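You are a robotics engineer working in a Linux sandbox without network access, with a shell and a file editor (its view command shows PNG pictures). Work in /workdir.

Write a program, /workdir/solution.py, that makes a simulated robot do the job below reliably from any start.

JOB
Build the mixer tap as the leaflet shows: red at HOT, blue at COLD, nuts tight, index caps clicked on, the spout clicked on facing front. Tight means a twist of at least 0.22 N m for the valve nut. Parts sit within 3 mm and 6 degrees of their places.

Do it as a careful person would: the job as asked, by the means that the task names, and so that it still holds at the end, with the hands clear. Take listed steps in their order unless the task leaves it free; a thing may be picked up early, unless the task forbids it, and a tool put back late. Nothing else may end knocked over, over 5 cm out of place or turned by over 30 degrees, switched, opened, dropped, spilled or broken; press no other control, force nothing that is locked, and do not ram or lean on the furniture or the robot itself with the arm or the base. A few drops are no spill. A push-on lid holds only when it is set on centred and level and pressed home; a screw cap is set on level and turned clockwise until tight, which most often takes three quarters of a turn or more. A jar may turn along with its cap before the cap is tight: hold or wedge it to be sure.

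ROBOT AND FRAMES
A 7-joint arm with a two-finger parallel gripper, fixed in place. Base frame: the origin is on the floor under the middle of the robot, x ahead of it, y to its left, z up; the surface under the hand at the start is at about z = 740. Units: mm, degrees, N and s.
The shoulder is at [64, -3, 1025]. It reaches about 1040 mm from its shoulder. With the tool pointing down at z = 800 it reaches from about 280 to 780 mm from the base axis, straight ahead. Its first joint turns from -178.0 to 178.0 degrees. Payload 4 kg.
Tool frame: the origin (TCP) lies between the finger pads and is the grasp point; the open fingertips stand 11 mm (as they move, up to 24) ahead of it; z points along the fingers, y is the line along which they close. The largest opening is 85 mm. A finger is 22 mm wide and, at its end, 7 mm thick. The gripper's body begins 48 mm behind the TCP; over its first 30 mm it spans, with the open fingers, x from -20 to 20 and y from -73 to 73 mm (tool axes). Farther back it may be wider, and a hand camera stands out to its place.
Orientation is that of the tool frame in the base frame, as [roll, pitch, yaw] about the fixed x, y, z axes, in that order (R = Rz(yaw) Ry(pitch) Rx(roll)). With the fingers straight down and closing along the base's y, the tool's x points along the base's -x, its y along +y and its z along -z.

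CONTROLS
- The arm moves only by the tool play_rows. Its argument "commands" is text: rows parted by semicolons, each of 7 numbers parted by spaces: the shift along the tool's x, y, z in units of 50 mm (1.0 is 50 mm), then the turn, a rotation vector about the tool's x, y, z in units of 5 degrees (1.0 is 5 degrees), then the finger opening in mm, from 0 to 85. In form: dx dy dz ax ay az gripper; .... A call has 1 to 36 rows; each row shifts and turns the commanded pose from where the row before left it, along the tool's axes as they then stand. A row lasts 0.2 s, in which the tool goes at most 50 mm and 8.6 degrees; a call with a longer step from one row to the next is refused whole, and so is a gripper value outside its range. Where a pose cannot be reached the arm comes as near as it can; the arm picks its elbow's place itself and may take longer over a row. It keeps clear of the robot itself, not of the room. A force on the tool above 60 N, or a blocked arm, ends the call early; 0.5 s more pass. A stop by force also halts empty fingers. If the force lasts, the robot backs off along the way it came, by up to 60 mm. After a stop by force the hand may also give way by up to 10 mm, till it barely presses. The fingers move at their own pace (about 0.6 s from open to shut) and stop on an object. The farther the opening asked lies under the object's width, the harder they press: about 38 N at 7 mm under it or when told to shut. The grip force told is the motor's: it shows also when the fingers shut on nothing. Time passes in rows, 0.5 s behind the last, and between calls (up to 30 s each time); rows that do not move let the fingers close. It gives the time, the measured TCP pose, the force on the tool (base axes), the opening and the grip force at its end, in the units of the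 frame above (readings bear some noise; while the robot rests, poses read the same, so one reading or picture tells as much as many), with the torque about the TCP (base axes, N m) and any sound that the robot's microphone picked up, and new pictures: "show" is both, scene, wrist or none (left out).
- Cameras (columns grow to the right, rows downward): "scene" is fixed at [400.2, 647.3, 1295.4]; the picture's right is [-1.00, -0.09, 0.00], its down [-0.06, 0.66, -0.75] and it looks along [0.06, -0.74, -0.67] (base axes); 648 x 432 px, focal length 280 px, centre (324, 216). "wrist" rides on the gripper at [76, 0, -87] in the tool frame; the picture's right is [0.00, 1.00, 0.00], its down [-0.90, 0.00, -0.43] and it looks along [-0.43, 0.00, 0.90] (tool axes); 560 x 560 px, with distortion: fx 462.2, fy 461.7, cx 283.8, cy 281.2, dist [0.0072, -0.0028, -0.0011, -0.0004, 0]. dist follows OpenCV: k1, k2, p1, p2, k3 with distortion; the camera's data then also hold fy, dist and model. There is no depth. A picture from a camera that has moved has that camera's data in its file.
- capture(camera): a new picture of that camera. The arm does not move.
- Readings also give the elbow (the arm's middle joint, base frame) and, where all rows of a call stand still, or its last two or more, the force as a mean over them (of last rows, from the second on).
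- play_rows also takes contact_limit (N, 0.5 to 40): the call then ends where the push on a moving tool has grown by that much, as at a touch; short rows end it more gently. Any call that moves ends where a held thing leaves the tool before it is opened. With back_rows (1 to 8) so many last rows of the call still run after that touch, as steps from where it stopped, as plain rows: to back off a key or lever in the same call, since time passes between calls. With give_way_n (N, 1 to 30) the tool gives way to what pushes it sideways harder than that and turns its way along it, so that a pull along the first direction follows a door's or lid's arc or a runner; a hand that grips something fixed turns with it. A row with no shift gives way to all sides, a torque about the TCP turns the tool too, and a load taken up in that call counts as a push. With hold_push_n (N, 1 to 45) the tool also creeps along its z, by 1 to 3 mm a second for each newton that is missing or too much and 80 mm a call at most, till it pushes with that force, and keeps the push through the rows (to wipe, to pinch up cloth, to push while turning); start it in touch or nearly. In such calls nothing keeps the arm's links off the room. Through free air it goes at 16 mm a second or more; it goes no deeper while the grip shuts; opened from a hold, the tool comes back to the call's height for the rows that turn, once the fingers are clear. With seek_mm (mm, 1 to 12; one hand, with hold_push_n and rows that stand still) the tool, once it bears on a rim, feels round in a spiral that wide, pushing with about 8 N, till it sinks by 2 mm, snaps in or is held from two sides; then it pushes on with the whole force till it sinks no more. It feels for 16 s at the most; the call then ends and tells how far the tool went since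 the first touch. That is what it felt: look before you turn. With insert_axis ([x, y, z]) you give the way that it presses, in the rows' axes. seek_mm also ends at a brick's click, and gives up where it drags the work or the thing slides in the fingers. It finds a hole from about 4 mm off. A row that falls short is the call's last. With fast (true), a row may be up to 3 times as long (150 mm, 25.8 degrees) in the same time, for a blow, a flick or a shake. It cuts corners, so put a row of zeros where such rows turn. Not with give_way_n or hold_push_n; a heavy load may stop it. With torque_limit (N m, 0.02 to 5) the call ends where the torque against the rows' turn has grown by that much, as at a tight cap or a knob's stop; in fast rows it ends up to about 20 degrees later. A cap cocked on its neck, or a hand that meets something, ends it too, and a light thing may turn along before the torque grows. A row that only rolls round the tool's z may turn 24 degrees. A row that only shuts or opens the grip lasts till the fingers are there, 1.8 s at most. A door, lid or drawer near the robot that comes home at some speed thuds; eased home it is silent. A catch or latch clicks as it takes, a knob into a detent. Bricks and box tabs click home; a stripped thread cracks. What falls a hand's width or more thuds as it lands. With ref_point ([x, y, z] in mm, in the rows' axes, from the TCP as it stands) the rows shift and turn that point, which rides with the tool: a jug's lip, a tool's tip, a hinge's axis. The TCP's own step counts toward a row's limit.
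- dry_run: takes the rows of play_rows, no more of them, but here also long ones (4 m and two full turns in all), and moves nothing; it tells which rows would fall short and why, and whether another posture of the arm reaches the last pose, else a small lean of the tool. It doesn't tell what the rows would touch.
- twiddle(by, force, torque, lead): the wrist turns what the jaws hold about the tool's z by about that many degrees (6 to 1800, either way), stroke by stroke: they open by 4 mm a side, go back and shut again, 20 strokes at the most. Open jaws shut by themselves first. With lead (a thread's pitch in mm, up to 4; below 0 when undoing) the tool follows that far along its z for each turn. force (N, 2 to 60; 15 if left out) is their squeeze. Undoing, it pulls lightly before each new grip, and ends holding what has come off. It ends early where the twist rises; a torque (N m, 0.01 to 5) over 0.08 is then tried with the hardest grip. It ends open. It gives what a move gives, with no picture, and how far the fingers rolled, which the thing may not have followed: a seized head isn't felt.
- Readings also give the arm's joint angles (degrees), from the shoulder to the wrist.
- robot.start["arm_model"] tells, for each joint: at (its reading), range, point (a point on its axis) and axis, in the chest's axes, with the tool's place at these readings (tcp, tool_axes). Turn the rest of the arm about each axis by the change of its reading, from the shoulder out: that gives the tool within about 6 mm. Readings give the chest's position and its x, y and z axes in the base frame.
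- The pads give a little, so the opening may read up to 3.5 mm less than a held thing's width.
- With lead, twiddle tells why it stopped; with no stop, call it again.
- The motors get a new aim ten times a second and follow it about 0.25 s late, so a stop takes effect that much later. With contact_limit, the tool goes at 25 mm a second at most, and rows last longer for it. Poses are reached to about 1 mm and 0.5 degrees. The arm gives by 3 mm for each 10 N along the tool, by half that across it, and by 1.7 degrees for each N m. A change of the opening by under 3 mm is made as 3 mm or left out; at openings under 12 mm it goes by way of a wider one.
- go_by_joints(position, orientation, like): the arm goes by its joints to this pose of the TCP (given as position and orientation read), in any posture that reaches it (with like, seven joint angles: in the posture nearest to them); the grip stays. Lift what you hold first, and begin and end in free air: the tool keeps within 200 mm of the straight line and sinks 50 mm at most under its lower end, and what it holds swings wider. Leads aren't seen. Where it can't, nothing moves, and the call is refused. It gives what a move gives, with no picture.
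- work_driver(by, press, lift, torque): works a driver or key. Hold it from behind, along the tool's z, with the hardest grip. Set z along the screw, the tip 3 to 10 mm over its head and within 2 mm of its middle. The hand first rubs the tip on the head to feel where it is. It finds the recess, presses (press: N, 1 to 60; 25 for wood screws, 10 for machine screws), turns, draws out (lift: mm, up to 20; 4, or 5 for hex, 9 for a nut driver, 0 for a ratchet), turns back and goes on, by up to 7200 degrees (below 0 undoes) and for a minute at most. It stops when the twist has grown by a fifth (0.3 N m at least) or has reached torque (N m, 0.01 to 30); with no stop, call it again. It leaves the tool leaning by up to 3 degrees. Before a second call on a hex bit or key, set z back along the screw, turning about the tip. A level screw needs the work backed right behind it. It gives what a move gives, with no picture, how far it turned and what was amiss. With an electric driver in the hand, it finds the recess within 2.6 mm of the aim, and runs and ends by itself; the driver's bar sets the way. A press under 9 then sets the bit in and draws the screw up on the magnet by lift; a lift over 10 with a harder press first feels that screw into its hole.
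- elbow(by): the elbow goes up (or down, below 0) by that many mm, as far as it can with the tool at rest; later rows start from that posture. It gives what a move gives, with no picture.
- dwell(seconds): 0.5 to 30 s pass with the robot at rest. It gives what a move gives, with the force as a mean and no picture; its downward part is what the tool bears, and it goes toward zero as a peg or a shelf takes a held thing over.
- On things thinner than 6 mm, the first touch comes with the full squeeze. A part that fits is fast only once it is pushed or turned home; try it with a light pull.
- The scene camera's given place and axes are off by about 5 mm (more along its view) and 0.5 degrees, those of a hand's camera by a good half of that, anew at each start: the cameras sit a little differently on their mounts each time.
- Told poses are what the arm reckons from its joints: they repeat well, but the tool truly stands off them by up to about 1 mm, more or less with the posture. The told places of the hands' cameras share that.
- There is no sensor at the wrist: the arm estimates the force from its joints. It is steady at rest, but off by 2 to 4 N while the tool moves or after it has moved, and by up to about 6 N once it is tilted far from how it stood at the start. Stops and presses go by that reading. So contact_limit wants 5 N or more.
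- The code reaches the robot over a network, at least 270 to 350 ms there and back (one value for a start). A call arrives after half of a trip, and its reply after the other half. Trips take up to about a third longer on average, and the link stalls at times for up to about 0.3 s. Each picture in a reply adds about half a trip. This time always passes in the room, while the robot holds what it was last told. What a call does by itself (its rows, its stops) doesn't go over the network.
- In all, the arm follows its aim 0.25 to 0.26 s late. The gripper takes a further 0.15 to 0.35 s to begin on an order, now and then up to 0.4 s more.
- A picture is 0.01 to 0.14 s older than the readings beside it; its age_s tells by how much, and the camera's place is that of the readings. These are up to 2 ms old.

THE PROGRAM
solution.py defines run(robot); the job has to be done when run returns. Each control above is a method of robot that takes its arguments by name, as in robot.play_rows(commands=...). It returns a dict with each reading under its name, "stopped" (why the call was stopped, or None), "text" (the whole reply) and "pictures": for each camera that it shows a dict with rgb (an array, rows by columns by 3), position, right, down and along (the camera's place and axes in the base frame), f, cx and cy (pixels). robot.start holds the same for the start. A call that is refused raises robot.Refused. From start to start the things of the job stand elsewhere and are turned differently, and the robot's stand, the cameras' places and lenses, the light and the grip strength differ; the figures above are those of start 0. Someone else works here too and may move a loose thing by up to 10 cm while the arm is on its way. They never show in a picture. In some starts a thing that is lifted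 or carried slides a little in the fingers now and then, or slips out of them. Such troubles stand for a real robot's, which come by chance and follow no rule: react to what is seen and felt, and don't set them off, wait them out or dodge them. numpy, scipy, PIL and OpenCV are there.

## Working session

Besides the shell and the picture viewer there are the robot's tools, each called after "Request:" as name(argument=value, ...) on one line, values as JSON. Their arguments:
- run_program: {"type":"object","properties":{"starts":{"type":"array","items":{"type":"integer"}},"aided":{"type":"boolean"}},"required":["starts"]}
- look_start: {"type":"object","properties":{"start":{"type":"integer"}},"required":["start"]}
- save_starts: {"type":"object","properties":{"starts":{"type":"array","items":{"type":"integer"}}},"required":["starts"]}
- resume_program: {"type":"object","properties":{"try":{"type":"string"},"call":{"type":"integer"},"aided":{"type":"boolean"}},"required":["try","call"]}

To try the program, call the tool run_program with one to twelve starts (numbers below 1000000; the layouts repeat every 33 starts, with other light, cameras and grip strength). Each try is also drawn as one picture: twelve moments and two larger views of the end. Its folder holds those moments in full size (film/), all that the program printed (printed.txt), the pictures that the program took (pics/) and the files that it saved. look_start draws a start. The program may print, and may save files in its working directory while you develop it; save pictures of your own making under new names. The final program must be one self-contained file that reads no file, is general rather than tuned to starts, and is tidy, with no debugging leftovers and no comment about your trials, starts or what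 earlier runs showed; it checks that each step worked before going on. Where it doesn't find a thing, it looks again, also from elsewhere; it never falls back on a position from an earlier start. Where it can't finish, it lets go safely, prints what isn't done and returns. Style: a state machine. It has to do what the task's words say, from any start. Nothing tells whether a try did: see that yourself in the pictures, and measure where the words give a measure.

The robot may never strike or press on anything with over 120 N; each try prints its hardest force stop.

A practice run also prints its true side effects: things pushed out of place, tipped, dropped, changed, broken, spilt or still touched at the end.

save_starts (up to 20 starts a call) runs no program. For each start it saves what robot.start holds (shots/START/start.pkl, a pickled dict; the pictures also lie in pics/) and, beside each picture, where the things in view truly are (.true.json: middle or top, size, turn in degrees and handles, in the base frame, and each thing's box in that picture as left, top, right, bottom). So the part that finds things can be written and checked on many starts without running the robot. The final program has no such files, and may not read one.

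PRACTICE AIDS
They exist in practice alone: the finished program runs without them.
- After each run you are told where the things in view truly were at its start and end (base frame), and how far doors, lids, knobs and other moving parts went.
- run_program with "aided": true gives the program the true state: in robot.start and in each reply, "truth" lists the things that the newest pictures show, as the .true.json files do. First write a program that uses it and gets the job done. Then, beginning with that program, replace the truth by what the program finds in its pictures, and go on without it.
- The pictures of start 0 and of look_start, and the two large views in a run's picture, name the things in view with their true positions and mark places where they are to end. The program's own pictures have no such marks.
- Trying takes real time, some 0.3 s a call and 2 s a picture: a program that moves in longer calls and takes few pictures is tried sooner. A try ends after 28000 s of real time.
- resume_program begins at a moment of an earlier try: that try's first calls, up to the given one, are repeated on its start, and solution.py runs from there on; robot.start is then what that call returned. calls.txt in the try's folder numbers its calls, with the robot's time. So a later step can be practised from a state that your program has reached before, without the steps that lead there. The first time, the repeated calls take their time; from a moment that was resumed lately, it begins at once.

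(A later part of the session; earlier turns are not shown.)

```bash
cd /workdir && cat src/45_find.py src/46_outline.py src/48_world.py
```

```text
# ---------------------------------------------------------------- finding things in pictures

SURE = 0.42     # least score of a sighting


def part_scores(patch, kind, foot=0.0):
    """How well each cell of a patch shows a part of this kind standing upright: 0 to 1."""
    cues = [patch.rims([rim]) for rim in kind.level_rims(foot)]
    top = foot + kind.rims[0][0]
    if kind is HANDLE:
        cues = [(cues[0] + cues[1]) / 2, np.minimum(6 * np.abs(patch.spokes(foot + ARM_HEIGHT, 14, 24)), 1)]
    elif kind in (RED_VALVE, BLUE_VALVE):
        cues.append(np.minimum(1.4 * patch.tint(kind.colour, top, 6.5, 9.5), 1))
    elif kind.colour:
        cues.append(patch.tint(kind.colour, top, 0, 6) ** 3 * (1 - 4 * patch.tint(kind.colour, top, 11.5, 13)))
    else:
        cues = [cues[0] * (0.6 + 0.4 * cues[1])]
    return np.prod(np.maximum(cues, 0), axis=0) ** (1 / len(cues))


def strongest(things):
    """Of things that claim the same spot, only the best seen is kept."""
    kept = []
    for thing in sorted(things, key=lambda t: -t.score):
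        if all(apart(thing.place, k.place) > 0.75 * (thing.kind.shape[0][0] + k.kind.shape[0][0]) for k in kept):
            kept.append(thing)
    return kept


def find_parts(view, half):
    """The small parts that stand on the bench in a view, each to about a millimetre."""
    patch = Patch(view, view.middle(), half)
    found = strongest([Thing(place, 0.0, kind, score) for kind in SMALL_KINDS
                       for score, _, place in patch.peaks(part_scores(patch, kind), SURE)])
    for part in found:
        if part.kind is HANDLE:
            part.yaw = handle_yaw(view, part.place)
    return found


def find_again(view, part):
    """The part near where it was, measured on its rims, or None. Here a faint sight of it is enough."""
    patch = Patch(view, part.place, 55)
    for _, _, place in patch.peaks(part_scores(patch, part.kind), 0.55 * SURE):
        if apart(place, part.place) < 20:
            place = locate(view, Thing(place), part.kind.level_rims())
            return Thing(place, handle_yaw(view, place) if part.kind is HANDLE else 0.0)
    return None


def handle_yaw(view, foot):
    spokes = Patch(view, foot, 30).spokes(foot[2] - BENCH + ARM_HEIGHT, 14, 24)
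    return float(np.degrees(np.angle(spokes[30, 30])) / 4)


def locate(view, thing, rims, spread=(3, 3, 0.01)):
    """The thing's place, refined on its rims."""
    points, outward = rim_points(rims)
    points, outward = thing.point(points), outward @ about_z(thing.yaw).T
    return thing.place + adjust([view], lambda x, _: (points + x, outward), np.zeros(3), spread)[0]


def find_sockets(view):
    patch = Patch(view, view.middle(), 340)
    return [place for _, _, place in patch.peaks(patch.rims(SOCKET_RIMS), 0.45)[:4]]


def plate_between(first, second):
    """The plate that two sockets would stand on, its front towards the robot."""
    middle, across = (first + second) / 2, bearing(first - second) + 90
    return Thing(middle, wrap(across - bearing(middle), 180) + bearing(middle))


def hot_side(view, tap):
    """The side of the red label (+1 left, -1 right), or None if the two labels do not show."""
    for hot in (1, -1):
        shares = []
        for colour, side in (("red", hot), ("blue", -hot)):
            label = tap.point([(LABEL[0] + x, side * SOCKET_Y + y, LABEL[1])
                               for x in range(-8, 9, 2) for y in range(-18, 19, 2)])
            shares.append(tinted(view.sample(view.light, view.project(label)), colour).mean())
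        if np.mean(shares) > 0.17:
            return hot
    return None


def find_leaflet(views, tap):
    """The middle of the leaflet's lower edge and the way it leans, or None. Paper is greyer than wood."""
    front = tap.point([(x, y, 0) for x in range(-200, -70, 10) for y in range(-200, 201, 10)])
    maps = []
    for view in views:
        warmth = cv2.blur(view.light[..., 0] - view.light[..., 2], (5, 5))
        maps.append((warmth, view.project(front)))
    wood = np.median(np.concatenate([view.sample(warmth, pixels)[view.sample(view.clear, pixels) > 0]
                                     for view, (warmth, pixels) in zip(views, maps)]))
    paper = [np.clip((wood - 0.14 - warmth) / 0.06, -1, 1) * view.clear for view, (warmth, _) in zip(views, maps)]
    half = LEAFLET_WIDTH / 2
    outline = ([((LEAFLET_SLOPE * 15, y, 15), (-15, y, 0)) for y in np.linspace(15 - half, half - 15, 12)]
               + [((LEAFLET_SLOPE * z, side * (half - 12), z), (LEAFLET_SLOPE * z, side * (half + 12), z))
                  for side in (-1, 1) for z in (15, 40, 65, 90)])
    inside, outside = np.array(outline, float).transpose(1, 0, 2)

    def best_fit(xs, ys, yaws):
        places = tap.point([(x, y, 0) for x in xs for y in ys])
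        fits = []
        for yaw in yaws:
            within, without = (places[:, None] + points @ about_z(yaw).T for points in (inside, outside))
            score = sum((view.sample(image, view.project(within)) - view.sample(image, view.project(without)))
                        .mean(1) for view, image in zip(views, paper))
            near = score >= score.max() - 0.03
            fits.append(Thing(places[near].mean(0), yaw, score=score.max()))
        return max(fits, key=lambda thing: thing.score)

    rough = best_fit(np.arange(0, 420, 14), np.arange(-600, 601, 14), tap.yaw + np.arange(-30, 31, 4))
    x, y, _ = tap.local(rough.place)
    steps = np.arange(-21, 22, 3)
    leaflet = best_fit(x + steps, y + steps, rough.yaw + np.arange(-4, 4.1, 1))
    return leaflet if leaflet.score > 1 else None


def calibrate(views, tap):
    """Fits the camera's mount and the tap's place together. Returns the mount, the tap and the fit's share."""
    points, outward = rim_points(BODY_RIMS)

    def model(x, view):
        view.remount(x[4:])
        rotation = about_z(x[3])
        return points @ rotation.T + x[:3], outward @ rotation.T

    x, share = adjust(views, model, [*tap.place, tap.yaw] + [0] * 6, [3, 3, 1, 1, 3, 3, 3, 0.3, 0.3, 0.3],
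                      (7, 6, 5, 4, 3, 2, 1.5, 1, 0.7))
    return x[4:], Thing(x[:3], x[3]), share


# ---------------------------------------------------------------- parts in any posture

SPACING = 3.0   # between the points of an outline
# An outline is a table of points: place, tangent, two normals of which one must face the camera by
# the given cosine, that cosine, the sideways offset of a silhouette, and whether it is a spot of colour.


def circle(height, radius, facing, side=0, least=0.0, y=0.0, painted=0):
    """A level circle that shows from above (facing 1) or below (-1) and, with `side`, on its near half."""
    angles = np.linspace(0, 2 * np.pi, int(2 * np.pi * radius / SPACING) + 1, endpoint=False)
    return [(radius * c, y + radius * s, height, -s, c, 0, 0, 0, facing, side * c, side * s, 0, least, 0, painted)
            for c, s in zip(np.cos(angles), np.sin(angles))]


def rod(start, end, radius):
    """The two silhouette lines of a round bar."""
    start, end = np.array(start, float), np.array(end, float)
    n = int(np.ceil(np.linalg.norm(end - start) / SPACING))
    return [(*(start + (end - start) * (k + 0.5) / n), *unit(end - start), *[0] * 6, -1, offset, 0)
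            for k in range(n) for offset in {radius, -radius}]


def barrel(foot, top, radius, y=0.0):
    return (rod((0, y, foot), (0, y, top), radius)
            + circle(foot, radius, -1, 1, y=y) + circle(top, radius, 1, 1, y=y))


def cup(radius, height, hole, mouth, *inside):
    """A round part with a hole in its top and a mouth below; `inside` is a circle that shows through that."""
    return (barrel(0, height, radius) + circle(height, hole, 1, least=0.2) + circle(0, mouth, -1, least=0.2)
            + (circle(*inside, -1, least=0.6) if inside else []))


def outline(kind):
    if kind in (RED_VALVE, BLUE_VALVE):
        return (barrel(0, 20, 11) + rod((0, 0, 22), (0, 0, 62), 4.6) + circle(62, 4.6, 1, 1)
                + circle(6, 11, 0, 1, 0.2) + circle(14, 11, 0, 1, 0.2) + circle(17, 11, 0, 1, 0.4, painted=1))
    if kind.colour:
        return (barrel(0, 11.5, 9.5) + circle(0, 6.4, -1, least=0.2) + circle(13, 8.5, 1, 1)
                + circle(12.7, 7.8, 0.7, 1, 0.3, painted=1))
    if kind is HANDLE:
        arms = [np.array([[r, 0, ARM_HEIGHT] for r in (13, 20, 23, 26)]) @ about_z(a) for a in (0, 90, 180, 270)]
        return cup(11.4, 21, 5.3, 6.9) + [point for a, b, c, d in arms for point in rod(a, b, 3.7) + rod(c, d, 4.7)]
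    if kind is SPOUT:
        arch = [(0, ARCH - ARCH * np.cos(a), 99 + ARCH * np.sin(a)) for a in np.linspace(0, np.pi, 32)]
        path = [(0, 0, 36)] + arch + [(0, 2 * ARCH, 88)]
        return (barrel(0, 34, 14.5) + barrel(74, 86, 11.3, 2 * ARCH)
                + [point for a, b in zip(path, path[1:]) for point in rod(a, b, 9.8)])
    return cup(*{NUT: (20.6, 16, 5.5, 17.9, 11.5, 6.5), SHROUD: (24.9, 26, 5.7, 22.5, 22, 5.5),
                 RING: (17.6, 9, 10.8, 10.8), COLLAR: (22, 14, 10.9, 18.3, 10, 11.5)}[kind])


@dataclass
class Fallen:
    """A part in any posture: the middle of its foot and its axes."""
    kind: Kind
    foot: np.ndarray
    axes: np.ndarray
    score: float = 0.0

    @classmethod
    def like(cls, thing):
        return cls(thing.kind, thing.place, about_z(thing.yaw))

    @property
    def tilt(self):
        return float(np.degrees(np.arccos(np.clip(self.axes[2, 2], -1, 1))))

    def flipped(self):
        return Fallen(self.kind, self.foot + self.kind.height * self.axes[:, 2], self.axes @ about_y(180), self.score)

    @property
    def spots(self):
        return self.foot + np.array(outline(self.kind))[:, :3] @ self.axes.T

    @property
    def waist(self):
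        return self.foot + self.kind.waist * self.axes[:, 2]


class Matcher:
    """Scores poses of an outline by how well it lies along the edges in some views."""

    def __init__(self, points, views, colour=""):
        self.points, self.views = np.array(points, np.float32), views
        self.fields = [np.dstack([*edge_field(view.light, view.clear, 0.025),
                                  tinted(view.light, colour) * view.clear, view.clear]) for view in views]
        self.blurred = {}

    def score(self, places, axes, blur):
        """Edges found, less a toll on those looked for, as a share of the outline; edges are blurred in mm."""
        table, total = self.points, 0
        if blur not in self.blurred:
            sigmas = [blur * view.lens[0, 0] / (view.position[2] - BENCH) for view in self.views]
            self.blurred[blur] = [cv2.GaussianBlur(field, (0, 0), sigma) * np.float32([np.hypot(1, sigma)] * 2 + [1, 1])
                                  for field, sigma in zip(self.fields, sigmas)]
        for view, field in zip(self.views, self.blurred[blur]):
            eye = np.einsum("mi,mij->mj", view.position - places, axes).astype(np.float32)
            to_picture = (view.lens @ view.axes @ axes).astype(np.float32).transpose(0, 2, 1)
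            rays = table[:, :3] - eye[:, None]
            if table[:, 13].any():
                rays += table[:, 13:14] * unit(np.cross(table[:, 3:6], rays))
            local, ahead = rays @ to_picture, table[:, 3:6] @ to_picture
            pixels = local[..., :2] / np.maximum(local[..., 2:], 1)
            u, v = np.moveaxis(ahead[..., :2] - pixels * ahead[..., 2:], -1, 0) / np.float32(view.lens[0, 0])
            cosine, sine, tint, clear = np.moveaxis(view.sample(field, pixels), -1, 0)
            length = np.hypot(u, v) + 1e-6
            found = np.where(table[:, 14], 2 * tint, ((v * v - u * u) * cosine - 2 * u * v * sine) / length)
            facing = np.maximum(unit(eye) @ table[:, 6:9].T, unit(eye) @ table[:, 9:12].T) > table[:, 12]
            total = total + np.mean(facing * (found - 0.25 * length * clear), axis=1)
        return total / len(self.views)

    def best(self, places, axes, count):
        """The poses that score best on blurred edges."""
        scores = [self.score(places[k:k + 1000], axes[k:k + 1000], 2) for k in range(0, len(places), 1000)]
        return [(places[k], axes[k]) for k in np.argsort(-np.concatenate(scores))[:count]]

    def lowest(self, axes):
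        """How far the outline reaches below its origin."""
        return -(axes[..., 2, :] @ self.points[:, :3].T).min(-1)

    def polish(self, poses, spread):
        """Improves each pose by random steps that shrink; `spread` is three shifts and three turns."""
        random, middle = np.random.default_rng(0), self.points[:, :3].mean(0)
        places, axes = map(np.array, zip(*poses))
        for blur, scale in zip(np.repeat([2, 1, 0.3], 6), np.geomspace(1.2, 0.08, 18)):
            shape = len(places), 32, 6
            steps = random.normal(size=shape) * spread * scale * (random.random(shape) < 0.6)
            steps[:, 0] = 0
            turns = Rotation.from_rotvec(steps[..., 3:].reshape(-1, 3), degrees=True).as_matrix()
            turned = turns.reshape(-1, 32, 3, 3) @ axes[:, None]
            moved = (places + axes @ middle)[:, None] + steps[..., :3] - turned @ middle
            scores = self.score(moved.reshape(-1, 3), turned.reshape(-1, 3, 3), blur).reshape(-1, 32)
            scores -= 0.02 * np.maximum(BENCH - 1.5 + self.lowest(turned) - moved[..., 2], 0)
            best = np.arange(len(places)), scores.argmax(1)
            places, axes = moved[best], turned[best]
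        return list(zip(scores[best], zip(places, axes)))


def find_pose(kind, views, near, guesses=()):
    """The pose of a part that covers about this place and rests in any way on the bench or the plate."""
    matcher, random = Matcher(outline(kind), views, kind.colour), np.random.default_rng(0)
    spots, fits = matcher.points[:, :3], []

    def seeds(tilt, scatter, n):
        n *= 4 if kind is SPOUT else 1
        angles = np.column_stack([random.uniform(0, 360, n), random.normal(tilt, scatter, n), random.uniform(0, 360, n)])
        if kind is SPOUT:
            angles[:, 2] = random.normal(180 * (np.arange(n) % 2), 3 * scatter)
        axes = Rotation.from_euler("ZYZ", angles, degrees=True).as_matrix()
        anchors = random.choice(spots, n) * np.where(kind is SPOUT, 1, random.random((n, 1)) ** [1, 1, 0])
        places = near + random.normal(0, 5, (n, 3)) - np.einsum("mij,mj->mi", axes, anchors)
        places[:, 2] = random.choice([BENCH, BENCH, BENCH + PLATE_HEIGHT], n) + matcher.lowest(axes)
        return matcher.best(places, axes, 6)

    def askew(poses, spread):
        """Free fits, which have to be clearly better than those in a plain resting posture."""
        return [(score - 0.025, pose) for score, pose in matcher.polish(poses, np.repeat([spread, 2.7 * spread], 3))]

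    for tilt, scatter, n in ((0, 0, 1500), (180, 0, 1500), (92, 2, 5000))[2 * (kind is SPOUT):]:
        fits += matcher.polish(seeds(tilt, scatter, n), [3, 3, 0.5, scatter, scatter, 8])
    fits += askew([*seeds(90, 20 if kind is SPOUT else 45, 4000), *(pose for _, pose in fits[::3]), *guesses], 3)
    other_way = Fallen(kind, *max(fits, key=lambda fit: fit[0])[1]).flipped()
    fits += askew([(other_way.foot, other_way.axes)] * 2, 1.5)
    score, pose = max(fits, key=lambda fit: fit[0])
    return Fallen(kind, *pose, score)


def fit_upright(points, views, things, spread):
    """The best of these upright poses of an outline, improved within a spread of shift, height and yaw."""
    matcher = Matcher(points, views)
    poses = matcher.best(*map(np.array, zip(*((thing.place, about_z(thing.yaw)) for thing in things))), 4)
    score, (place, axes) = max(matcher.polish(poses, [spread[0], spread[0], spread[1], 0, 0, spread[2]]),
                               key=lambda fit: fit[0])
    return Thing(place, bearing(axes[:, 0]), SPOUT, score)


def stand_outline():
    """The spout and the board that it stands on, from the spout's foot."""
    corners = [(-25, -25, 0), (25, -25, 0), (25, 145, 0), (-25, 145, 0)]
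    return (outline(SPOUT) + circle(1, 3.7, 1, y=40) + circle(1, 3.7, 1, y=80)
            + [point for a, b in zip(corners, corners[1:] + corners[:1]) for point in rod(a, b, 0)])


def find_stand(views, tap):
    """The spout on its stand behind the tap, or None. Its y axis points to the outlet."""
    places = tap.point([(x, y, STAND_HEIGHT) for x in range(80, 260, 4) for y in range(-300, 301, 4)])
    things = [Thing(place, tap.yaw + side) for place in places for side in (0, 180)]
    rough = fit_upright(stand_outline()[::3], views, things, (2, 0, 1))
    spout = fit_upright(stand_outline(), views, [rough], (1, 0, 0.5))
    return spout if spout.score > 0.06 else None


def find_changes(views, earlier, grid):
    """The places, on a grid of points, where the views show edges that earlier ones do not; best first."""
    def contrast(light):
        return np.linalg.norm(np.dstack([cv2.Sobel(light, cv2.CV_32F, *order, scale=1 / 8)
                                         for order in ((1, 0), (0, 1))]), axis=-1)

    total, count = 0, 0.5
    for view, before in zip(views, earlier):
        corners = view.middle() + [(x, y, 0) for x in (-200, 200) for y in (-200, 200)]
        warp = cv2.getPerspectiveTransform(*(np.float32(v.project(corners)) for v in (before, view)))
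        known, clear = (cv2.warpPerspective(image, warp, view.size) for image in (contrast(before.light), before.clear))
        new = np.clip((contrast(view.light) - 1.3 * cv2.dilate(known, np.ones((3, 3), np.uint8))) / 0.05 - 0.4, 0, 1)
        clear = np.float32(clear * view.clear)
        total = total + view.sample(cv2.GaussianBlur(new * clear, (0, 0), 10), view.project(grid))
        count = count + view.sample(cv2.GaussianBlur(clear, (0, 0), 10), view.project(grid))
    change = total / count
    peaks = (change > 0.09) & (change == cv2.dilate(change, np.ones((15, 15), np.uint8)))
    return grid[peaks][np.argsort(-change[peaks])]


# ---------------------------------------------------------------- what is known of the bench

class World:
    """The tap, the spout's stand, the leaflet, the loose parts and the parts already fitted."""

    def __init__(self):
        self.tap = self.stand = self.leaflet = None
        self.hot_side = 1
        self.loose = []
        self.fitted = []
        self.upright = []       # places of loose parts that are known to stand the right way up

    def station(self, name, height=0.0):
        side = {"hot": self.hot_side, "middle": 0, "cold": -self.hot_side}[name]
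        return self.tap.point([0, side * SOCKET_Y, height])

    def seated(self, kind, name):
        """A part as it is to end on the tap. The spout's outlet then points to the front."""
        return Thing(self.station(name, kind.seat), self.tap.yaw + 90, kind)

    def blocks(self, without=None):
        """Everything that stands on the bench, as blocks in the base frame."""
        fixed = ((self.tap, BODY_BLOCKS), (self.stand, STAND_BLOCKS), (self.leaflet, LEAFLET_BLOCKS))
        groups = [thing.blocks(blocks) for thing, blocks in fixed if thing]
        groups += [part.blocks(part_blocks(part.kind)) for part in self.loose + self.fitted if part is not without]
        return np.vstack(groups + [[column(0, 0, 1500, BENCH - 100)]])

    def top(self, name):
        """How high a station reaches with what is fitted on it."""
        return max(top for x, y, _, _, top, *_ in self.blocks() if apart((x, y), self.station(name)) < 2) - BENCH

    def around(self, part):
        """The blocks but for a part and what it sits on, which the fingers are made to pass closely."""
        blocks = self.blocks(without=part)
        under = (np.hypot(*(blocks[:, :2] - part.place[:2]).T) < 2) | (
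            (blocks[:, 4] < part.place[2]) & (blocks[:, 2] == 0))
        return blocks[~under]

    def open_bench(self, place):
        """Whether a loose part can stand here: not on the plate, the stand or the leaflet."""
        taken = ((self.tap, (-60, -155), (60, 155)), (self.stand, (-30, -30), (30, 150)),
                 (self.leaflet, (0, -LEAFLET_WIDTH / 2), (400, LEAFLET_WIDTH / 2)))
        return not any(thing and np.all((thing.local(place)[:2] > low) & (thing.local(place)[:2] < high))
                       for thing, low, high in taken)

    def trusts(self, part):
        return any(apart(part.place, place) < 6 for place in self.upright)

    def clear_spot(self, kind, spots):
        """Forgets the loose parts that were taken to stand where a part with these outline spots is."""
        def free(place):
            return np.hypot(*(np.atleast_2d(spots) - place)[:, :2].T).min() > 12.5

        self.loose = [part for part in self.loose if free(part.place) and not part.kind is kind is SPOUT]
        self.upright = [place for place in self.upright if free(place)]

    def sightings(self, view, half=340):
        """The loose parts in a view. The tap and the leaflet's drawings are masked first."""
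        for name in ("hot", "middle", "cold"):
            view.hide(self.station(name) + rim_points([(0, 0, 13, 26), (0, 0, 90, 26), (0, 0, 120, 12)])[0])
        if self.leaflet:
            view.hide(self.leaflet.point([(LEAFLET_SLOPE * z + 10, side * (LEAFLET_WIDTH / 2 - 10), z)
                                          for z in (0, min(LEAFLET_HEIGHT, 0.6 * (view.position[2] - BENCH)))
                                          for side in (-1, 1)]))
        return [part for part in find_parts(view, half) if self.open_bench(part.place)]

    def take_stock(self, views):
        """Replaces the small loose parts by those in these views."""
        seen = [part for view in views for part in self.sightings(view)]
        support = [sum(other.score for other in seen if other.kind is part.kind and apart(other.place, part.place) < 6)
                   for part in seen]
        for part, total in zip(seen, support):
            part.score += 0.2 * (total - part.score)
        self.loose = strongest(seen) + [part for part in self.loose if part.kind is SPOUT]

    def notice(self, view, half):
        """Adds the parts in a view that stand where none was known."""
        self.loose += [part for part in self.sightings(view, half)
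                       if all(apart(part.place, other.place) > 25 for other in self.loose)]
```

```bash
cd /workdir && cat src/50_plan.py
```

```text
# ---------------------------------------------------------------- choosing poses and paths

LOOK_BACK = 75.0        # the hand looks at a part from this far behind the grasp
LEANS = (0, 2, 5, -5, 8, -10, 12, -15, 16, 20, 25, 30, 35, 40, 45, 50)
LEAST_ROOM = 3.0
LOW_LEANS = (-41, 63)   # the hand's range of lean with the fingertips on the bench
SITES = [(x, y, 0) for x in range(-170, 191, 40) for y in range(-340, 341, 40)]
STRAIGHT = [np.zeros(3)]
SIDEWAYS = [about_z(angle) @ [length, 0, 0] for length in (20, 45) for angle in range(0, 360, 45)]


@dataclass
class Hold:
    """How a part sits in the hand: its foot in the tool frame, and how the hand leans and heads while it is upright."""
    kind: Kind
    lean: float
    foot: np.ndarray
    spin: float = 0.0

    @classmethod
    def planned(cls, kind, lean):
        """The lowest corner of the fingertips stays at the kind's height, whatever the lean."""
        up = attitude(0, lean).T @ UP
        if kind is SPOUT:
            return cls(kind, lean, -kind.tips * up)
        back = 0 if kind is HANDLE else np.clip(lean / 3, -6, 6)
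        on_axis = np.array([-back, 0, fingertip(kind.width)])
        return cls(kind, lean, on_axis - (kind.tips + (PAD_WIDTH / 2 - abs(back)) * abs(up[0])) * up)

    def pose(self, foot, heading):
        """The hand's pose that has the part standing upright on this foot."""
        rotation = attitude(heading, self.lean)
        return foot - rotation @ self.foot, rotation

    def tilts(self):
        """The tilts at which the hand can set the part on the bench, the least first.

        One that cannot stand on its edge is let go a little past that, to tip onto its foot.
        """
        edge = 78 if self.kind is HANDLE else 90
        return [tilt for tilt in (0, edge, -edge, 180) if LOW_LEANS[0] <= wrap(self.lean - tilt) <= LOW_LEANS[1]]

    def spheres(self):
        """The part as spheres in the tool frame."""
        balls = [(x, y, z, radius) for x, y, radius, foot, top, *_ in part_blocks(self.kind)
                 for z in np.linspace(foot + min(radius, 12), max(top - radius, foot + 12), 4)]
        balls = np.array(balls, float)
        return np.column_stack([self.foot + balls[:, :3] @ attitude(self.spin, self.lean), balls[:, 3]])


@dataclass
class Access:
    """A way to a part: the hold, the hand's heading, and how far beside the part the hand comes down."""
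    cost: float
    hold: Hold
    heading: float
    slide: np.ndarray


def backed(pose, distance):
    return pose[0] - distance * pose[1][:, 2], pose[1]


def lifted(pose, distance):
    return pose[0] + distance * UP, pose[1]


def crowding(room):
    """The cost of passing something this closely."""
    return 300 / np.clip(room, 0.5, 25)


def open_for(kind):
    return max(kind.width + 14, 30)


class Planner:
    """Chooses poses that the arm reaches and paths that keep clear of what stands on the bench."""

    def __init__(self, arm, world):
        self.arm, self.world = arm, world

    def reaches(self, *poses):
        return all(self.arm.joints(pose) is not None for pose in poses)

    def view(self, target, distance, slant=0.0, heading=None):
        """A free pose whose camera looks at the target, as nearly `slant` degrees from straight down as it can."""
        heading = self.arm.azimuth(target) if heading is None else heading
        spheres, blocks = hand_spheres(85), self.world.blocks()
        for angle in sorted(range(-6, 45, 3), key=lambda angle: abs(angle - slant - 0.5)):
            rotation = attitude(heading, CAMERA_LEAN + angle)
            pose = target - distance * attitude(heading, angle)[:, 2] - rotation @ CAMERA_AT, rotation
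            if self.reaches(pose) and clearance([pose], spheres, blocks) > 20:
                return pose
        return None

    def headings(self, hold, thing):
        """The headings from which a part can be gripped: a handle between its arms, the spout across its arch."""
        if thing.kind is SPOUT:
            return [thing.yaw + hold.spin]
        if thing.kind is HANDLE:
            return thing.yaw + np.arange(45, 360, 90)
        return self.arm.azimuth(thing.place) + np.arange(-130, 131, 6.5)

    def gate(self, pose, slide):
        """Where the hand comes down before it slides to a pose."""
        return self.arm.eased((pose[0] + slide + 6 * UP, pose[1])) if slide.any() else pose

    def ends(self, access, place):
        """The poses on a way in: where the hand looks from, its gate, and where it grips."""
        pose = access.hold.pose(place, access.heading)
        gate = self.gate(pose, access.slide) or pose
        return self.arm.eased(backed(gate, LOOK_BACK)), gate, pose

    def access(self, hold, thing, slides=STRAIGHT, shun=()):
        """The best way for the open hand to a part and up again, or None. It shuns the given headings."""
        spheres, blocks = hand_spheres(open_for(hold.kind)), self.world.around(thing)
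        arch = thing.blocks(part_blocks(SPOUT)[3:]) if thing.kind is SPOUT else None
        best = None
        for heading in self.headings(hold, thing):
            pose = hold.pose(thing.place, heading)
            most = clearance([pose], spheres, blocks) if self.reaches(pose) else -np.inf
            aside = abs(wrap(heading - self.arm.azimuth(thing.place)))
            for slide in slides if most >= LEAST_ROOM else ():
                cost = 0.6 * abs(hold.lean) + 0.03 * aside + 0.3 * np.linalg.norm(slide)
                cost += sum(40 for other in shun if abs(wrap(heading - other)) < 50)
                if best and best.cost < cost + crowding(most):
                    continue
                gate = self.gate(pose, slide)
                look, high = (gate and self.arm.eased(move(gate, LOOK_BACK)) for move in (backed, lifted))
                if not (look and high):
                    continue
                room = clearance(line(gate, pose, 10) + line(gate, look, 12) + line(gate, high, 12), spheres, blocks)
                if arch is not None:
                    room = min(room, clearance(line(look, pose, 10), spheres, arch))
                sight = np.linspace(look[0] + look[1] @ CAMERA_AT, thing.place + hold.kind.height * UP, 12)[:-3]
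                hidden = clearance([(np.zeros(3), np.eye(3))], np.column_stack([sight, np.full(9, 10)]), blocks) < 0
                cost += crowding(room) + 30 * hidden
                if room >= LEAST_ROOM and (not best or cost < best.cost):
                    best = Access(cost, hold, heading, slide)
        return best

    def placing(self, hold, station):
        """The best way to set a held part on its place, or None."""
        return self.access(hold, self.world.seated(hold.kind, station))

    def grasp(self, part, station):
        """The best grasp from which the part can also be fitted, or None.

        Where something overhangs the part, the hand comes down beside it and slides in.
        """
        best = None
        for slides in (STRAIGHT, SIDEWAYS):
            for lean in LEANS:
                if best and best.cost < 0.6 * abs(lean) + 17 + 20 * (slides is SIDEWAYS):
                    break
                taking = self.access(Hold.planned(part.kind, lean), part, slides)
                if taking and (not best or taking.cost < best.cost) and self.placing(taking.hold, station):
                    best = taking
        return best

    def grips(self, part):
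        """The grips on a fallen part in which the hand points well down: its lean and spin, and its rotation."""
        level = bearing(part.axes[2]) if part.tilt % 180 > 5 else 0
        spins = {SPOUT: (0, 180), HANDLE: (0, 90, 180, 270)}.get(part.kind, level + np.arange(0, 360, 15))
        for spin, lean in itertools.product(spins, range(-180, 180, 3)):
            rotation = part.axes @ attitude(spin, lean)
            if (rotation[2, 2] < -np.cos(np.radians(LOW_LEANS[1])) and abs(rotation[2, 1]) < 0.45
                    and (part.kind is not SPOUT or 35 <= abs(lean) <= 145)):
                yield lean, spin * (part.kind is SPOUT), rotation

    def strokes(self, hold):
        """How often a part in this hold has yet to be picked up before it is the right way up."""
        if hold.kind is SPOUT:
            return 0 if abs(hold.lean) < 70 and self.placing(hold, "middle") else 1 if hold.tilts() else 9
        return min((round(abs(tilt) / 90) for tilt in hold.tilts()), default=9)

    def pick(self, part):
        """The grip on a fallen part that does most to right it: the strokes left, the hold and the pose; or None."""
        kind, best = part.kind, None
        blocks = np.vstack([self.world.blocks(), column(0, 0, 1500, BENCH)])
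        shut, opened = hand_spheres(kind.girth), hand_spheres(kind.girth + 14)
        for lean, spin, rotation in self.grips(part):
            for depth in (6, 3, 1, -1):
                pose = part.waist + (depth - fingertip(kind.girth)) * rotation[:, 2], rotation
                back = self.reaches(pose) and self.arm.eased(backed(pose, LOOK_BACK))
                if not back:
                    break
                if clearance([pose], shut, blocks) < 1.8:
                    continue
                room = clearance(line(back, pose, 15) + [lifted(pose, 20)], opened, blocks[:-1])
                hold = Hold(kind, lean, rotation.T @ (part.foot - pose[0]), spin)
                cost = crowding(room) - 4 * depth + 40 * abs(rotation[2, 1]) + 20 * rotation[2, 2]
                if room >= 1.5 and (not best or cost < best[0]):
                    strokes = self.strokes(hold)
                    cost += 1000 * strokes + min((0.2 * abs(wrap(lean - tilt) - 10) for tilt in hold.tilts()[:1]), default=0)
                    if strokes < 9 and (not best or cost < best[0]):
                        best = cost, strokes, hold, pose
                break
        return best and best[1:]

    def site(self, hold, near, station):
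        """A free place to set a held part down, from which it can be taken further: its rest and the hand's pose."""
        kind, blocks = hold.kind, self.world.blocks()
        spheres = np.vstack([hand_spheres(kind.girth + 14), hold.spheres()])
        spots = sorted(self.world.tap.point(SITES), key=lambda spot: apart(spot, near))
        tilts = [tilt for tilt in hold.tilts() if kind is not SPOUT or abs(tilt) == 90]
        for tilt, spot, aside in itertools.product(tilts, spots, (0, 45, -45, 90, -90)):
            heading = self.arm.azimuth(spot) + aside
            rest = Fallen(kind, np.zeros(3), about_z(heading) @ about_y(tilt) @ about_z(-hold.spin))
            rest.foot = spot - at_height(rest.waist, rest.spots[:, 2].min() - 10 * (kind is SPOUT))
            rotation = attitude(heading, hold.lean - tilt)
            pose = rest.foot - rotation @ hold.foot, rotation
            poses = [pose, lifted(pose, 50), backed(pose, 50)]
            if not self.reaches(*poses) or clearance(poses, spheres, blocks) < 25:
                continue
            if tilt == 0 and self.grasp(Thing(spot, heading, kind), station):
                return rest, pose
            again = tilt and self.pick(rest)
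            if again and (again[0] < round(abs(tilt) / 90) or kind is HANDLE and tilt != 180):
                return rest, pose
        raise Trouble("there is no free place to set it down")

    def route(self, start, joints, goal, spheres, straight=False):
        """The lowest clear way: straight up to one pose, across to another, straight down.

        The way across is that of the joints or, if asked for and the joints can follow, a straight one.
        Returns its poses and whether it is straight.
        """
        blocks = self.world.blocks()
        lofty = np.vstack([blocks, column(0, 0, 1500, BENCH + RED_VALVE.height)])
        least = min(3, clearance([start, goal], spheres, blocks) - 1)
        for height in np.r_[0, BENCH + np.arange(100, 421, 15)]:
            up, down = (pose if pose[0][2] >= height else self.arm.eased(lifted(pose, height - pose[0][2]))
                        for pose in (start, goal))
            if up is None or down is None:
                continue
            across = [up] + line(up, down, 6, 2.5)
            direct = straight and self.reaches(*across) and np.abs(
                np.diff([self.arm.joints(pose) for pose in across], axis=0)).max() < 12
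            if not direct:
                across = self.arm.swing(up, joints if up is start else self.arm.joints(up),
                                        down, self.arm.joints(down))
            if (clearance(across, spheres, lofty) >= 14
                    and clearance(line(start, up, 12) + line(down, goal, 12), spheres, blocks) >= least):
                return across, direct
        raise Trouble("there is no clear way for the hand")

    def nut_stroke(self, foot):
        """The heading at which a clockwise stroke on a nut begins, and the stroke's length."""
        hold, spheres = Hold.planned(NUT, 0), hand_spheres(NUT.width + 12)
        blocks = self.world.around(Thing(foot, 0, NUT))
        offsets = np.arange(135, -136, -15)
        poses = [hold.pose(foot, self.arm.azimuth(foot) + offset) for offset in offsets]
        free = [self.reaches(pose, lifted(pose, 60)) and clearance([pose], spheres, blocks) > 6 for pose in poses]
        runs = [(n, -abs(offsets[i] + offsets[i + n]), i) for n in range(3, 13) for i in range(len(offsets) - n)
                if all(free[i:i + n + 1])]
        if not runs:
            raise Trouble("there is no room to turn the nut")
        n, _, first = max(runs)
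        return self.arm.azimuth(foot) + offsets[first], 15 * n
```

```bash
cd /workdir && cat src/60_job.py
```

```text
# ---------------------------------------------------------------- the job

TOUCH = 10.0            # N at which a part that is being fitted has met something
BUMP = 14.0             # N at which the moving hand has met something
MOST_PUSH = 32.0        # N on a part that has to click
MOST_SETBACKS = 12      # in one step
SURVEY_HEIGHT = 450.0
SURVEY_SPOTS = [(-130, y) for y in (330, 110, -110, -330)] + [(150, y) for y in (-330, -110, 110, 330)]
# Poses from which the camera is calibrated on the tap: x, y, height, heading and lean in the plate's frame.
CALIBRATION_POSES = [(-60, 0, 190, 0, 40), (0, 0, 210, 0, 0), (0, 0, 210, 95, 0), (0, 90, 160, 90, 0),
                     (0, 0, 210, -95, 0), (0, -90, 160, -90, 0)]


class Job:
    """The state machine. Each state is a method that returns the next state, or None at the end."""

    def __init__(self, robot):
        self.robot = robot
        self.hand, self.arm, self.world = Hand(robot), Kinematics(robot.start), World()
        self.planner = Planner(self.arm, self.world)
        self.mount = np.zeros(6)
        self.outlooks = []      # the poses from which the bench is surveyed
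        self.views = []         # what they showed at first
        self.suspects = []      # where a lost part may be, and how it seems to lie
        self.todo = list(STEPS)
        self.setbacks = 0
        self.part = None        # the part of the present step, where it last stood
        self.access = None      # the hand's way to it
        self.hold = None        # how it sits in the hand, while it does
        self.tight = False      # whether it is a nut that has been tightened

    @property
    def kind(self):
        return self.todo[0][0]

    @property
    def station(self):
        return self.todo[0][1]

    def run(self):
        state = self.seek_tap
        while state:
            try:
                state = state()
            except (Dropped, Trouble, self.robot.Refused) as problem:
                state = self.setback(problem)
        for kind, station in self.todo:
            print(f"Not done: {kind.name} ({station})")

    def count_setback(self, problem):
        print(f"{self.kind.name} ({self.station}): {problem}" if self.todo else problem)
        self.setbacks += 1

    def setback(self, problem):
        """Chooses the state in which to go on after something went wrong."""
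        self.count_setback(problem)
        if isinstance(problem, Dropped) and self.hold:
            over_its_place = apart(self.foot(), self.world.station(self.station)) < 12
            self.hold = None
            if over_its_place:
                self.count_in()
        if self.setbacks > MOST_SETBACKS + 3:
            return self.let_go
        return self.set_down if self.hold else self.withdraw

    def count_in(self):
        self.part = self.world.seated(self.kind, self.station)
        self.world.fitted.append(self.part)

    # ------------------------------------------------------------ moving and looking

    def guarded(self, pose, step=10.0, rest=1):
        if self.hand.move(pose, step, rest, contact_limit=BUMP):
            raise Trouble("the hand met something")

    def travel(self, goal):
        """Goes to a pose over whatever stands on the bench."""
        hand = self.hand
        if goal is None:
            raise Trouble("the place is out of reach")
        if apart3(hand.aim, goal) < 3 and np.linalg.norm(turn_vector(hand.aim[1].T @ goal[1])) < 2:
            return
        spheres = np.vstack([hand_spheres(hand.gap)] + ([self.hold.spheres()] if self.hold else []))
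        across, straight = self.planner.route(hand.aim, hand.joints, goal, spheres,
                                              bool(self.hold) and self.hold.kind is SPOUT)
        if apart3(across[0], hand.aim) > 1:
            hand.move(across[0], 12)
        if hand.play(across[1:]) if straight else hand.swing(across, self.arm.joints(across[-1])):
            raise Trouble("the arm was stopped on its way")
        if apart3(hand.aim, goal) > 1:
            self.guarded(goal, rest=2)

    def look(self, pose=None):
        if pose is not None:
            self.travel(pose)
        picture = self.robot.capture(camera="wrist")["pictures"]["wrist"]
        return View(picture, self.hand.pose, self.hand.gap, self.mount)

    def look_down(self, spots, height=SURVEY_HEIGHT, slant=0.0):
        """Views of these spots on the bench, as far as the arm reaches."""
        self.hand.grip(85)
        poses = [self.planner.view(spot, height, slant) for spot in spots]
        return [self.look(pose) for pose in poses if pose]

    def look_closely(self, part):
        """Views of a part from up to four sides; along its axis where it lies on its side."""
        first = bearing(part.axes[:, 2]) if 30 < part.tilt < 150 else self.arm.azimuth(part.foot) + 40
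        headings = sorted(first + np.arange(0, 360, 90), key=lambda h: wrap(h - self.arm.azimuth(part.foot)))
        self.hand.grip(85)
        poses = [self.planner.view(part.spots.mean(0), 400 if part.kind is SPOUT else 260, 27, h) for h in headings]
        if sum(pose is not None for pose in poses) < 3:
            poses += [self.planner.view(part.spots.mean(0), 340, slant) for slant in (0, 30)]
        return [self.look(pose) for pose in poses if pose]

    def foot(self):
        """Where the held part's foot is."""
        position, rotation = self.hand.pose
        return position + rotation @ self.hold.foot

    # ------------------------------------------------------------ states: getting to know the bench

    def seek_tap(self):
        """Sweeps over the bench, first towards the robot's front, till two sockets show the tap's labels."""
        start, sockets = self.arm.azimuth(self.robot.start["position"]), []
        for radius, swing in itertools.product((560, 700, 630), (0, -20, -40, -60, -80, -100, 20, 40, 60, 80)):
            spot = self.arm.shoulder + about_z(start + swing * np.copysign(1, start)) @ [radius, 0, 0]
            for view in self.look_down([at_height(spot, BENCH)], 480, 18):
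                for socket in find_sockets(view):
                    for tap in [plate_between(socket, other) for other in sockets
                                if abs(apart(socket, other) - 2 * SOCKET_Y) < 8]:
                        for side in [hot_side(closer, tap) for closer in self.look_down([tap.place], 480, 18)]:
                            if side:
                                self.world.tap, self.world.hot_side = tap, side
                                return self.survey
                    sockets.append(socket)
        print("The tap was not found.")
        return None

    def survey(self):
        """Photographs the bench round the tap and finds the tall things in the arm's way."""
        world = self.world
        self.outlooks = [pose for x, y in SURVEY_SPOTS
                         if (pose := self.planner.view(world.tap.point([x, y, 0]), SURVEY_HEIGHT))]
        self.views = [self.look(pose) for pose in self.outlooks]
        world.leaflet = find_leaflet(self.views, world.tap)
        for spot in ((125, -60, 0), (125, 60, 0), (125, -180, 0), (125, 180, 0)):
            world.stand = world.stand or find_stand(self.look_down([world.tap.point(spot)], 420, 20), world.tap)
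        if not world.stand:
            raise Trouble("the spout's stand was not found")
        world.loose = [world.stand]
        return self.calibrate

    def calibrate(self):
        """Measures the tap and the camera's mount from all round, then lists the loose parts."""
        world = self.world
        poses = [(world.tap.point(pose[:3]), attitude(world.tap.yaw + pose[3], pose[4])) for pose in CALIBRATION_POSES]
        views = [self.look(pose) for pose in poses if self.planner.reaches(pose)]
        mount, tap, share = calibrate(views + self.views[1:3], world.tap)
        if share < 0.5:
            raise Trouble("the tap does not match its pictures")
        self.mount, world.tap = mount, tap
        for view in self.views:
            view.remount(mount)
        world.take_stock(self.views)
        world.upright = [part.place for part in world.loose]
        return self.choose

    # ------------------------------------------------------------ states: one part

    def choose(self):
        """Chooses the part for the present step, and how to grip it."""
        ways = [(self.planner.grasp(part, self.station), part) for part in self.world.loose if part.kind is self.kind]
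        ways = [(access, part) for access, part in ways if access]
        if not ways:
            return self.search
        self.access, self.part = min(ways, key=lambda way: way[0].cost - 30 * min(way[1].score, SURE))
        if self.world.trusts(self.part):
            return self.approach
        self.suspects = [Fallen.like(self.part)]
        return self.examine

    def approach(self):
        """Goes to the part and measures its place from close by."""
        self.hand.grip(open_for(self.kind))
        view, part = self.look(self.planner.ends(self.access, self.part.place)[0]), self.part
        if self.kind is SPOUT:
            seen = fit_upright(stand_outline(), [view], [part], (1.5, 0, 0.3))
        else:
            seen = find_again(view, part)
        if not seen:
            raise Trouble("it is not where it was seen")
        part.place, part.yaw = seen.place, seen.yaw
        self.world.notice(view, 150)
        if self.kind is HANDLE:
            self.access.heading += wrap(part.yaw + 45 - self.access.heading, 90)
        return self.grasp

    def grasp(self):
        hand, planned = self.hand, self.access.hold
        _, gate, pose = self.planner.ends(self.access, self.part.place)
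        self.guarded(backed(gate, 0.6 * LOOK_BACK))
        self.guarded(gate)
        if self.access.slide.any():
            self.guarded(pose)
        hand.grip(0)
        if abs(hand.gap - self.kind.width) > 2.5:
            raise Trouble(f"the fingers closed to {hand.gap:.0f} mm, not on it")
        position, rotation = hand.pose
        foot = planned.foot if self.kind is HANDLE else rotation.T @ (self.part.place - position) * [1, 0, 1]
        self.hold = Hold(self.kind, planned.lean, foot)
        self.world.clear_spot(self.kind, self.part.place)
        hand.move(gate, 6, 0)
        hand.move(self.arm.eased(lifted(gate, 45)), 8)
        return self.carry

    def carry(self):
        """Brings the part over its place on the tap."""
        self.access = self.planner.placing(self.hold, self.station)
        if not self.access:
            raise Trouble("its place is out of reach")
        above = self.world.station(self.station, self.world.top(self.station) + 16)
        self.travel(self.hold.pose(above, self.access.heading))
        return self.fit

    def fit(self):
        """Lowers the part till it rests; where it sticks at the rim, the hand feels for the way in."""
        hand, kind = self.hand, self.kind
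        hand.snapped = False
        bottom = self.hold.pose(self.world.station(self.station, kind.seat - 10), self.access.heading)
        for _ in range(3):
            hand.shift((bottom[0] - hand.aim[0]) * UP, 2, 0, contact_limit=TOUCH)
            if hand.snapped or self.foot()[2] - BENCH < kind.entry - 4:
                return self.press if kind is SPOUT else self.release
            hand.seek()
        raise Trouble("it does not go on")

    def press(self):
        """Pushes the spout down till it clicks."""
        if not self.push_home():
            raise Trouble("it does not click")
        return self.release

    def push_home(self):
        hand = self.hand
        for _ in range(9):
            if hand.snapped or hand.force[2] > MOST_PUSH:
                break
            hand.shift(-3 * UP, 1.5)
        return hand.snapped

    def release(self):
        hand = self.hand
        hand.unload()
        hand.grip(open_for(self.kind))
        self.hold, self.tight = None, False
        self.count_in()
        hand.move(self.arm.eased(backed(hand.aim, LOOK_BACK)), 10, 2)
        return {NUT: self.tighten, SPOUT: self.check_spout}.get(self.kind, self.check)

    def check(self):
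        """Feels with the fingertips how high the part sits. A cap that has not clicked is pressed home."""
        hand, kind, part = self.hand, self.kind, self.part
        self.access = self.planner.access(Hold.planned(kind, 0), part)
        if not self.access:
            raise Trouble("there is no room to feel it")
        above, _, (_, rotation) = self.planner.ends(self.access, part.place)
        self.travel(above)
        hand.grip(kind.straddle)
        seated = part.point([0, 0, kind.height + fingertip(kind.straddle) - NUT_TRAVEL * (kind is NUT)])
        if not hand.move((seated + 12 * UP, rotation), 10, 0, contact_limit=TOUCH):
            hand.move((seated - 14 * UP, rotation), 2, 0, contact_limit=TOUCH)
        clicked = not kind.clicks or hand.pose[0][2] > seated[2] - 2.5 and self.push_home()
        excess = hand.pose[0][2] - seated[2]
        hand.move(above, 10)
        if abs(excess) < 2.5 and clicked:
            return self.tighten if kind is NUT and not self.tight else self.advance
        self.count_setback(f"its top is felt {excess:+.0f} mm off its place" if clicked else "it does not click")
        if kind is NUT and 0 < excess < NUT_TRAVEL + 2:
            return self.tighten
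        self.world.fitted.remove(part)
        if excess < -2.5:
            return self.search
        part.place[2] += excess
        hand.grip(open_for(kind))
        return self.grasp

    def check_spout(self):
        """Looks whether the spout is on and faces the front; swivels it there if it does not."""
        hand, part = self.hand, self.part
        hand.grip(85)
        poses = [self.planner.view(part.point([0, ARCH, 80]), 330, 30, self.world.tap.yaw + side) for side in (-50, 50)]
        views = [self.look(pose) for pose in poses if pose] or self.look_down([part.place], 400, 20)
        seen = fit_upright(outline(SPOUT), views, [Thing(part.place, yaw) for yaw in range(0, 360, 3)], (0.7, 1.5, 2))
        if seen.score < 0.04:
            self.world.fitted.remove(part)
            raise Trouble("it is not on the tap")
        target = self.world.seated(SPOUT, self.station).yaw
        if abs(wrap(seen.yaw - target)) < 3.5 and hand.snapped:
            return self.advance
        self.count_setback(f"it faces {wrap(seen.yaw - target):+.0f} degrees off the front, or has not clicked")
        part.yaw = seen.yaw
        self.access = self.planner.grasp(part, self.station)
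        if not self.access or self.setbacks > MOST_SETBACKS:
            raise Trouble("it cannot be set right")
        above, _, pose = self.planner.ends(self.access, part.place)
        hand.grip(open_for(SPOUT))
        self.travel(above)
        self.guarded(pose)
        hand.grip(0)
        hand.play([self.access.hold.pose(part.place, part.yaw + share * wrap(target - part.yaw))
                   for share in np.linspace(0, 1, 32)])
        if not self.push_home():
            raise Trouble("it does not click")
        self.world.fitted.remove(part)
        return self.release

    def tighten(self):
        """Turns the nut down stroke by stroke, till two strokes in a row end at the tight twist."""
        hand, hold = self.hand, Hold.planned(NUT, 0)
        first, length = self.planner.nut_stroke(self.part.place)

        def pose(turned, heading):
            return hold.pose(self.part.place - min(NUT_PITCH * turned / 360, NUT_TRAVEL) * UP, heading)

        hand.grip(open_for(NUT))
        self.travel(lifted(pose(0, first), 60))
        self.guarded(pose(0, first))
        turned, stops = 0.0, 0
        while stops < 2:
            hand.grip(0)
            if abs(hand.gap - NUT.width) > 2.5 or turned > 2500:
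                raise Trouble("it does not screw down")
            stopped = hand.play([pose(turned + angle, first - angle) for angle in range(15, length + 1, 15)],
                                torque_limit=NUT_TORQUE)
            stroke = wrap(first - length / 2 - bearing(hand.aim[1][:, 0])) + length / 2
            turned += stroke
            stops = 0 if not stopped else stops + 1 if stroke < 45 else 1
            hand.grip(open_for(NUT))
            hand.move(pose(turned, first - stroke), 6, 0)
            if stops < 2:
                hand.play([pose(turned, first - angle) for angle in np.linspace(stroke, 0, int(stroke / 20) + 2)[1:]])
                hand.trim()
        self.tight = True
        hand.move(lifted(hand.aim, LOOK_BACK), 10)
        return self.check

    def advance(self):
        self.todo.pop(0)
        self.setbacks, self.part, self.hand.snapped = 0, None, False
        return self.choose if self.todo else self.finish

    # ------------------------------------------------------------ states: a part that has moved or fallen

    def search(self):
        """Photographs the bench again and lists what has changed there and may be the part."""
        world = self.world
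        self.hand.grip(85)
        views = [self.look(pose) for pose in self.outlooks]
        spots = world.tap.point([(x, y, 0) for x, y in SURVEY_SPOTS]) + about_z(100 * self.setbacks) @ [45, 0, 0]
        world.take_stock(views + (self.look_down(spots) if self.setbacks % 3 == 2 else []))
        grid = world.tap.point(np.stack(np.meshgrid(np.arange(-400, 421, 3), np.arange(-600, 601, 3), [10]), -1)[:, :, 0])
        poses = []
        for place in find_changes(views, self.views, grid)[:6]:
            seeing = [view for view in views if view.sample(view.clear, view.project(place))]
            poses += [find_pose(self.kind, sorted(seeing, key=lambda view: apart(view.position, place))[:3], place)
                      ] if seeing else []
        self.suspects = sorted((pose for pose in poses if pose.score > 0.02), key=lambda pose: -pose.score)[:3]
        self.suspects += [Fallen.like(part) for part in world.loose + [world.stand] if part.kind is self.kind]
        return self.examine

    def examine(self):
        """Looks closely at where the part may be, to learn whether it is there and how it lies."""
        world, kind = self.world, self.kind
        if not self.suspects:
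            raise Trouble("it is nowhere to be seen")
        guess = self.suspects.pop(0)
        views = self.look_closely(guess)
        part = views and find_pose(kind, views, guess.waist, [(guess.foot, guess.axes)])
        if not part or part.score < 0.05:
            world.loose = [other for other in world.loose if other.kind is not kind or apart(other.place, guess.foot) > 6]
            return self.examine
        if kind is RING and part.tilt > 90:
            part = part.flipped()
        world.clear_spot(kind, part.spots)
        standing = Thing(at_height(part.foot, BENCH), bearing(part.axes[:, 0]), kind, 1.0)
        if part.tilt < 6 and part.foot[2] < BENCH + 5 and self.planner.grasp(standing, self.station):
            world.loose.append(standing)
            world.upright.append(standing.place)
            return self.choose
        self.count_setback(f"it lies at a tilt of {part.tilt:.0f} degrees")
        self.part = part
        return self.pick_up

    def pick_up(self):
        """Grips a fallen part at a lean from which it can be turned towards upright."""
        hand, kind = self.hand, self.kind
        grip = self.planner.pick(self.part)
        if not grip:
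            raise Trouble("the fingers cannot get at it")
        strokes, hold, pose = grip
        hand.grip(kind.girth + 14)
        self.travel(self.arm.eased(backed(pose, LOOK_BACK)))
        self.guarded(backed(pose, 0.5 * LOOK_BACK))
        if hand.move(pose, 5, 1, contact_limit=TOUCH):
            if apart3(hand.pose, pose) > 5:
                raise Trouble("the hand met something")
            hand.unload()
        hand.grip(0)
        if abs(hand.gap - kind.girth) > 3:
            raise Trouble(f"the fingers closed to {hand.gap:.0f} mm, not on it")
        position, rotation = hand.pose
        self.hold = Hold(kind, hold.lean, rotation.T @ (self.part.foot - position) * [1, 0, 1], hold.spin)
        hand.move(self.arm.eased(lifted(hand.aim, 45)) or lifted(hand.aim, 45), 6)
        return self.carry if kind is SPOUT and not strokes else self.set_down

    def set_down(self):
        """Sets the held part on a free place, as nearly upright as the hand can; the spout on its stand if it can."""
        hand, hold, stand = self.hand, self.hold, self.world.stand
        if hold.kind is SPOUT and abs(hold.lean) < 70 and self.planner.access(hold, stand):
            rest, pose = Fallen.like(stand), hold.pose(stand.place, stand.yaw + hold.spin)
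        else:
            rest, pose = self.planner.site(hold, self.foot(), self.station)
        self.travel(lifted(pose, 45))
        hand.move(lifted(pose, -8), 2, 0, contact_limit=TOUCH)
        hand.unload()
        self.suspects = [rest]
        return self.withdraw

    # ------------------------------------------------------------ states: setbacks and the end

    def withdraw(self):
        """Opens the hand and backs it off, to try the step anew or to give up."""
        hand, set_down = self.hand, self.hold
        hand.grip(hand.gap + 14 * bool(hand.opening == 0))
        self.hold = None
        if hand.pose[0][2] < BENCH + 200:
            hand.move(self.arm.eased(backed(hand.aim, 50)) or backed(hand.aim, 50), 10)
        if self.setbacks > MOST_SETBACKS or not self.todo:
            return self.finish
        if not self.world.upright and not self.world.fitted:
            return self.survey if self.world.tap else self.seek_tap
        if any(part is self.part for part in self.world.fitted):
            return self.check_spout if self.kind is SPOUT else self.check
        return self.examine if set_down else self.search

    def let_go(self):
        """The last resort: lowers whatever the hand holds till it touches, opens and rises."""
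        hand = self.hand
        try:
            if self.hold:
                hand.move((at_height(hand.aim[0], BENCH), hand.aim[1]), 4, 0, contact_limit=TOUCH)
            hand.grip(hand.gap + 14)
            hand.move(backed(hand.aim, LOOK_BACK), 10, contact_limit=BUMP)
        except (Dropped, self.robot.Refused) as problem:
            print(problem)
        return None

    def finish(self):
        """Leaves the hand well clear of the tap."""
        if self.world.tap:
            self.travel(self.planner.view(self.world.tap.place, SURVEY_HEIGHT, 15))
        return None


def run(robot):
    Job(robot).run()
```

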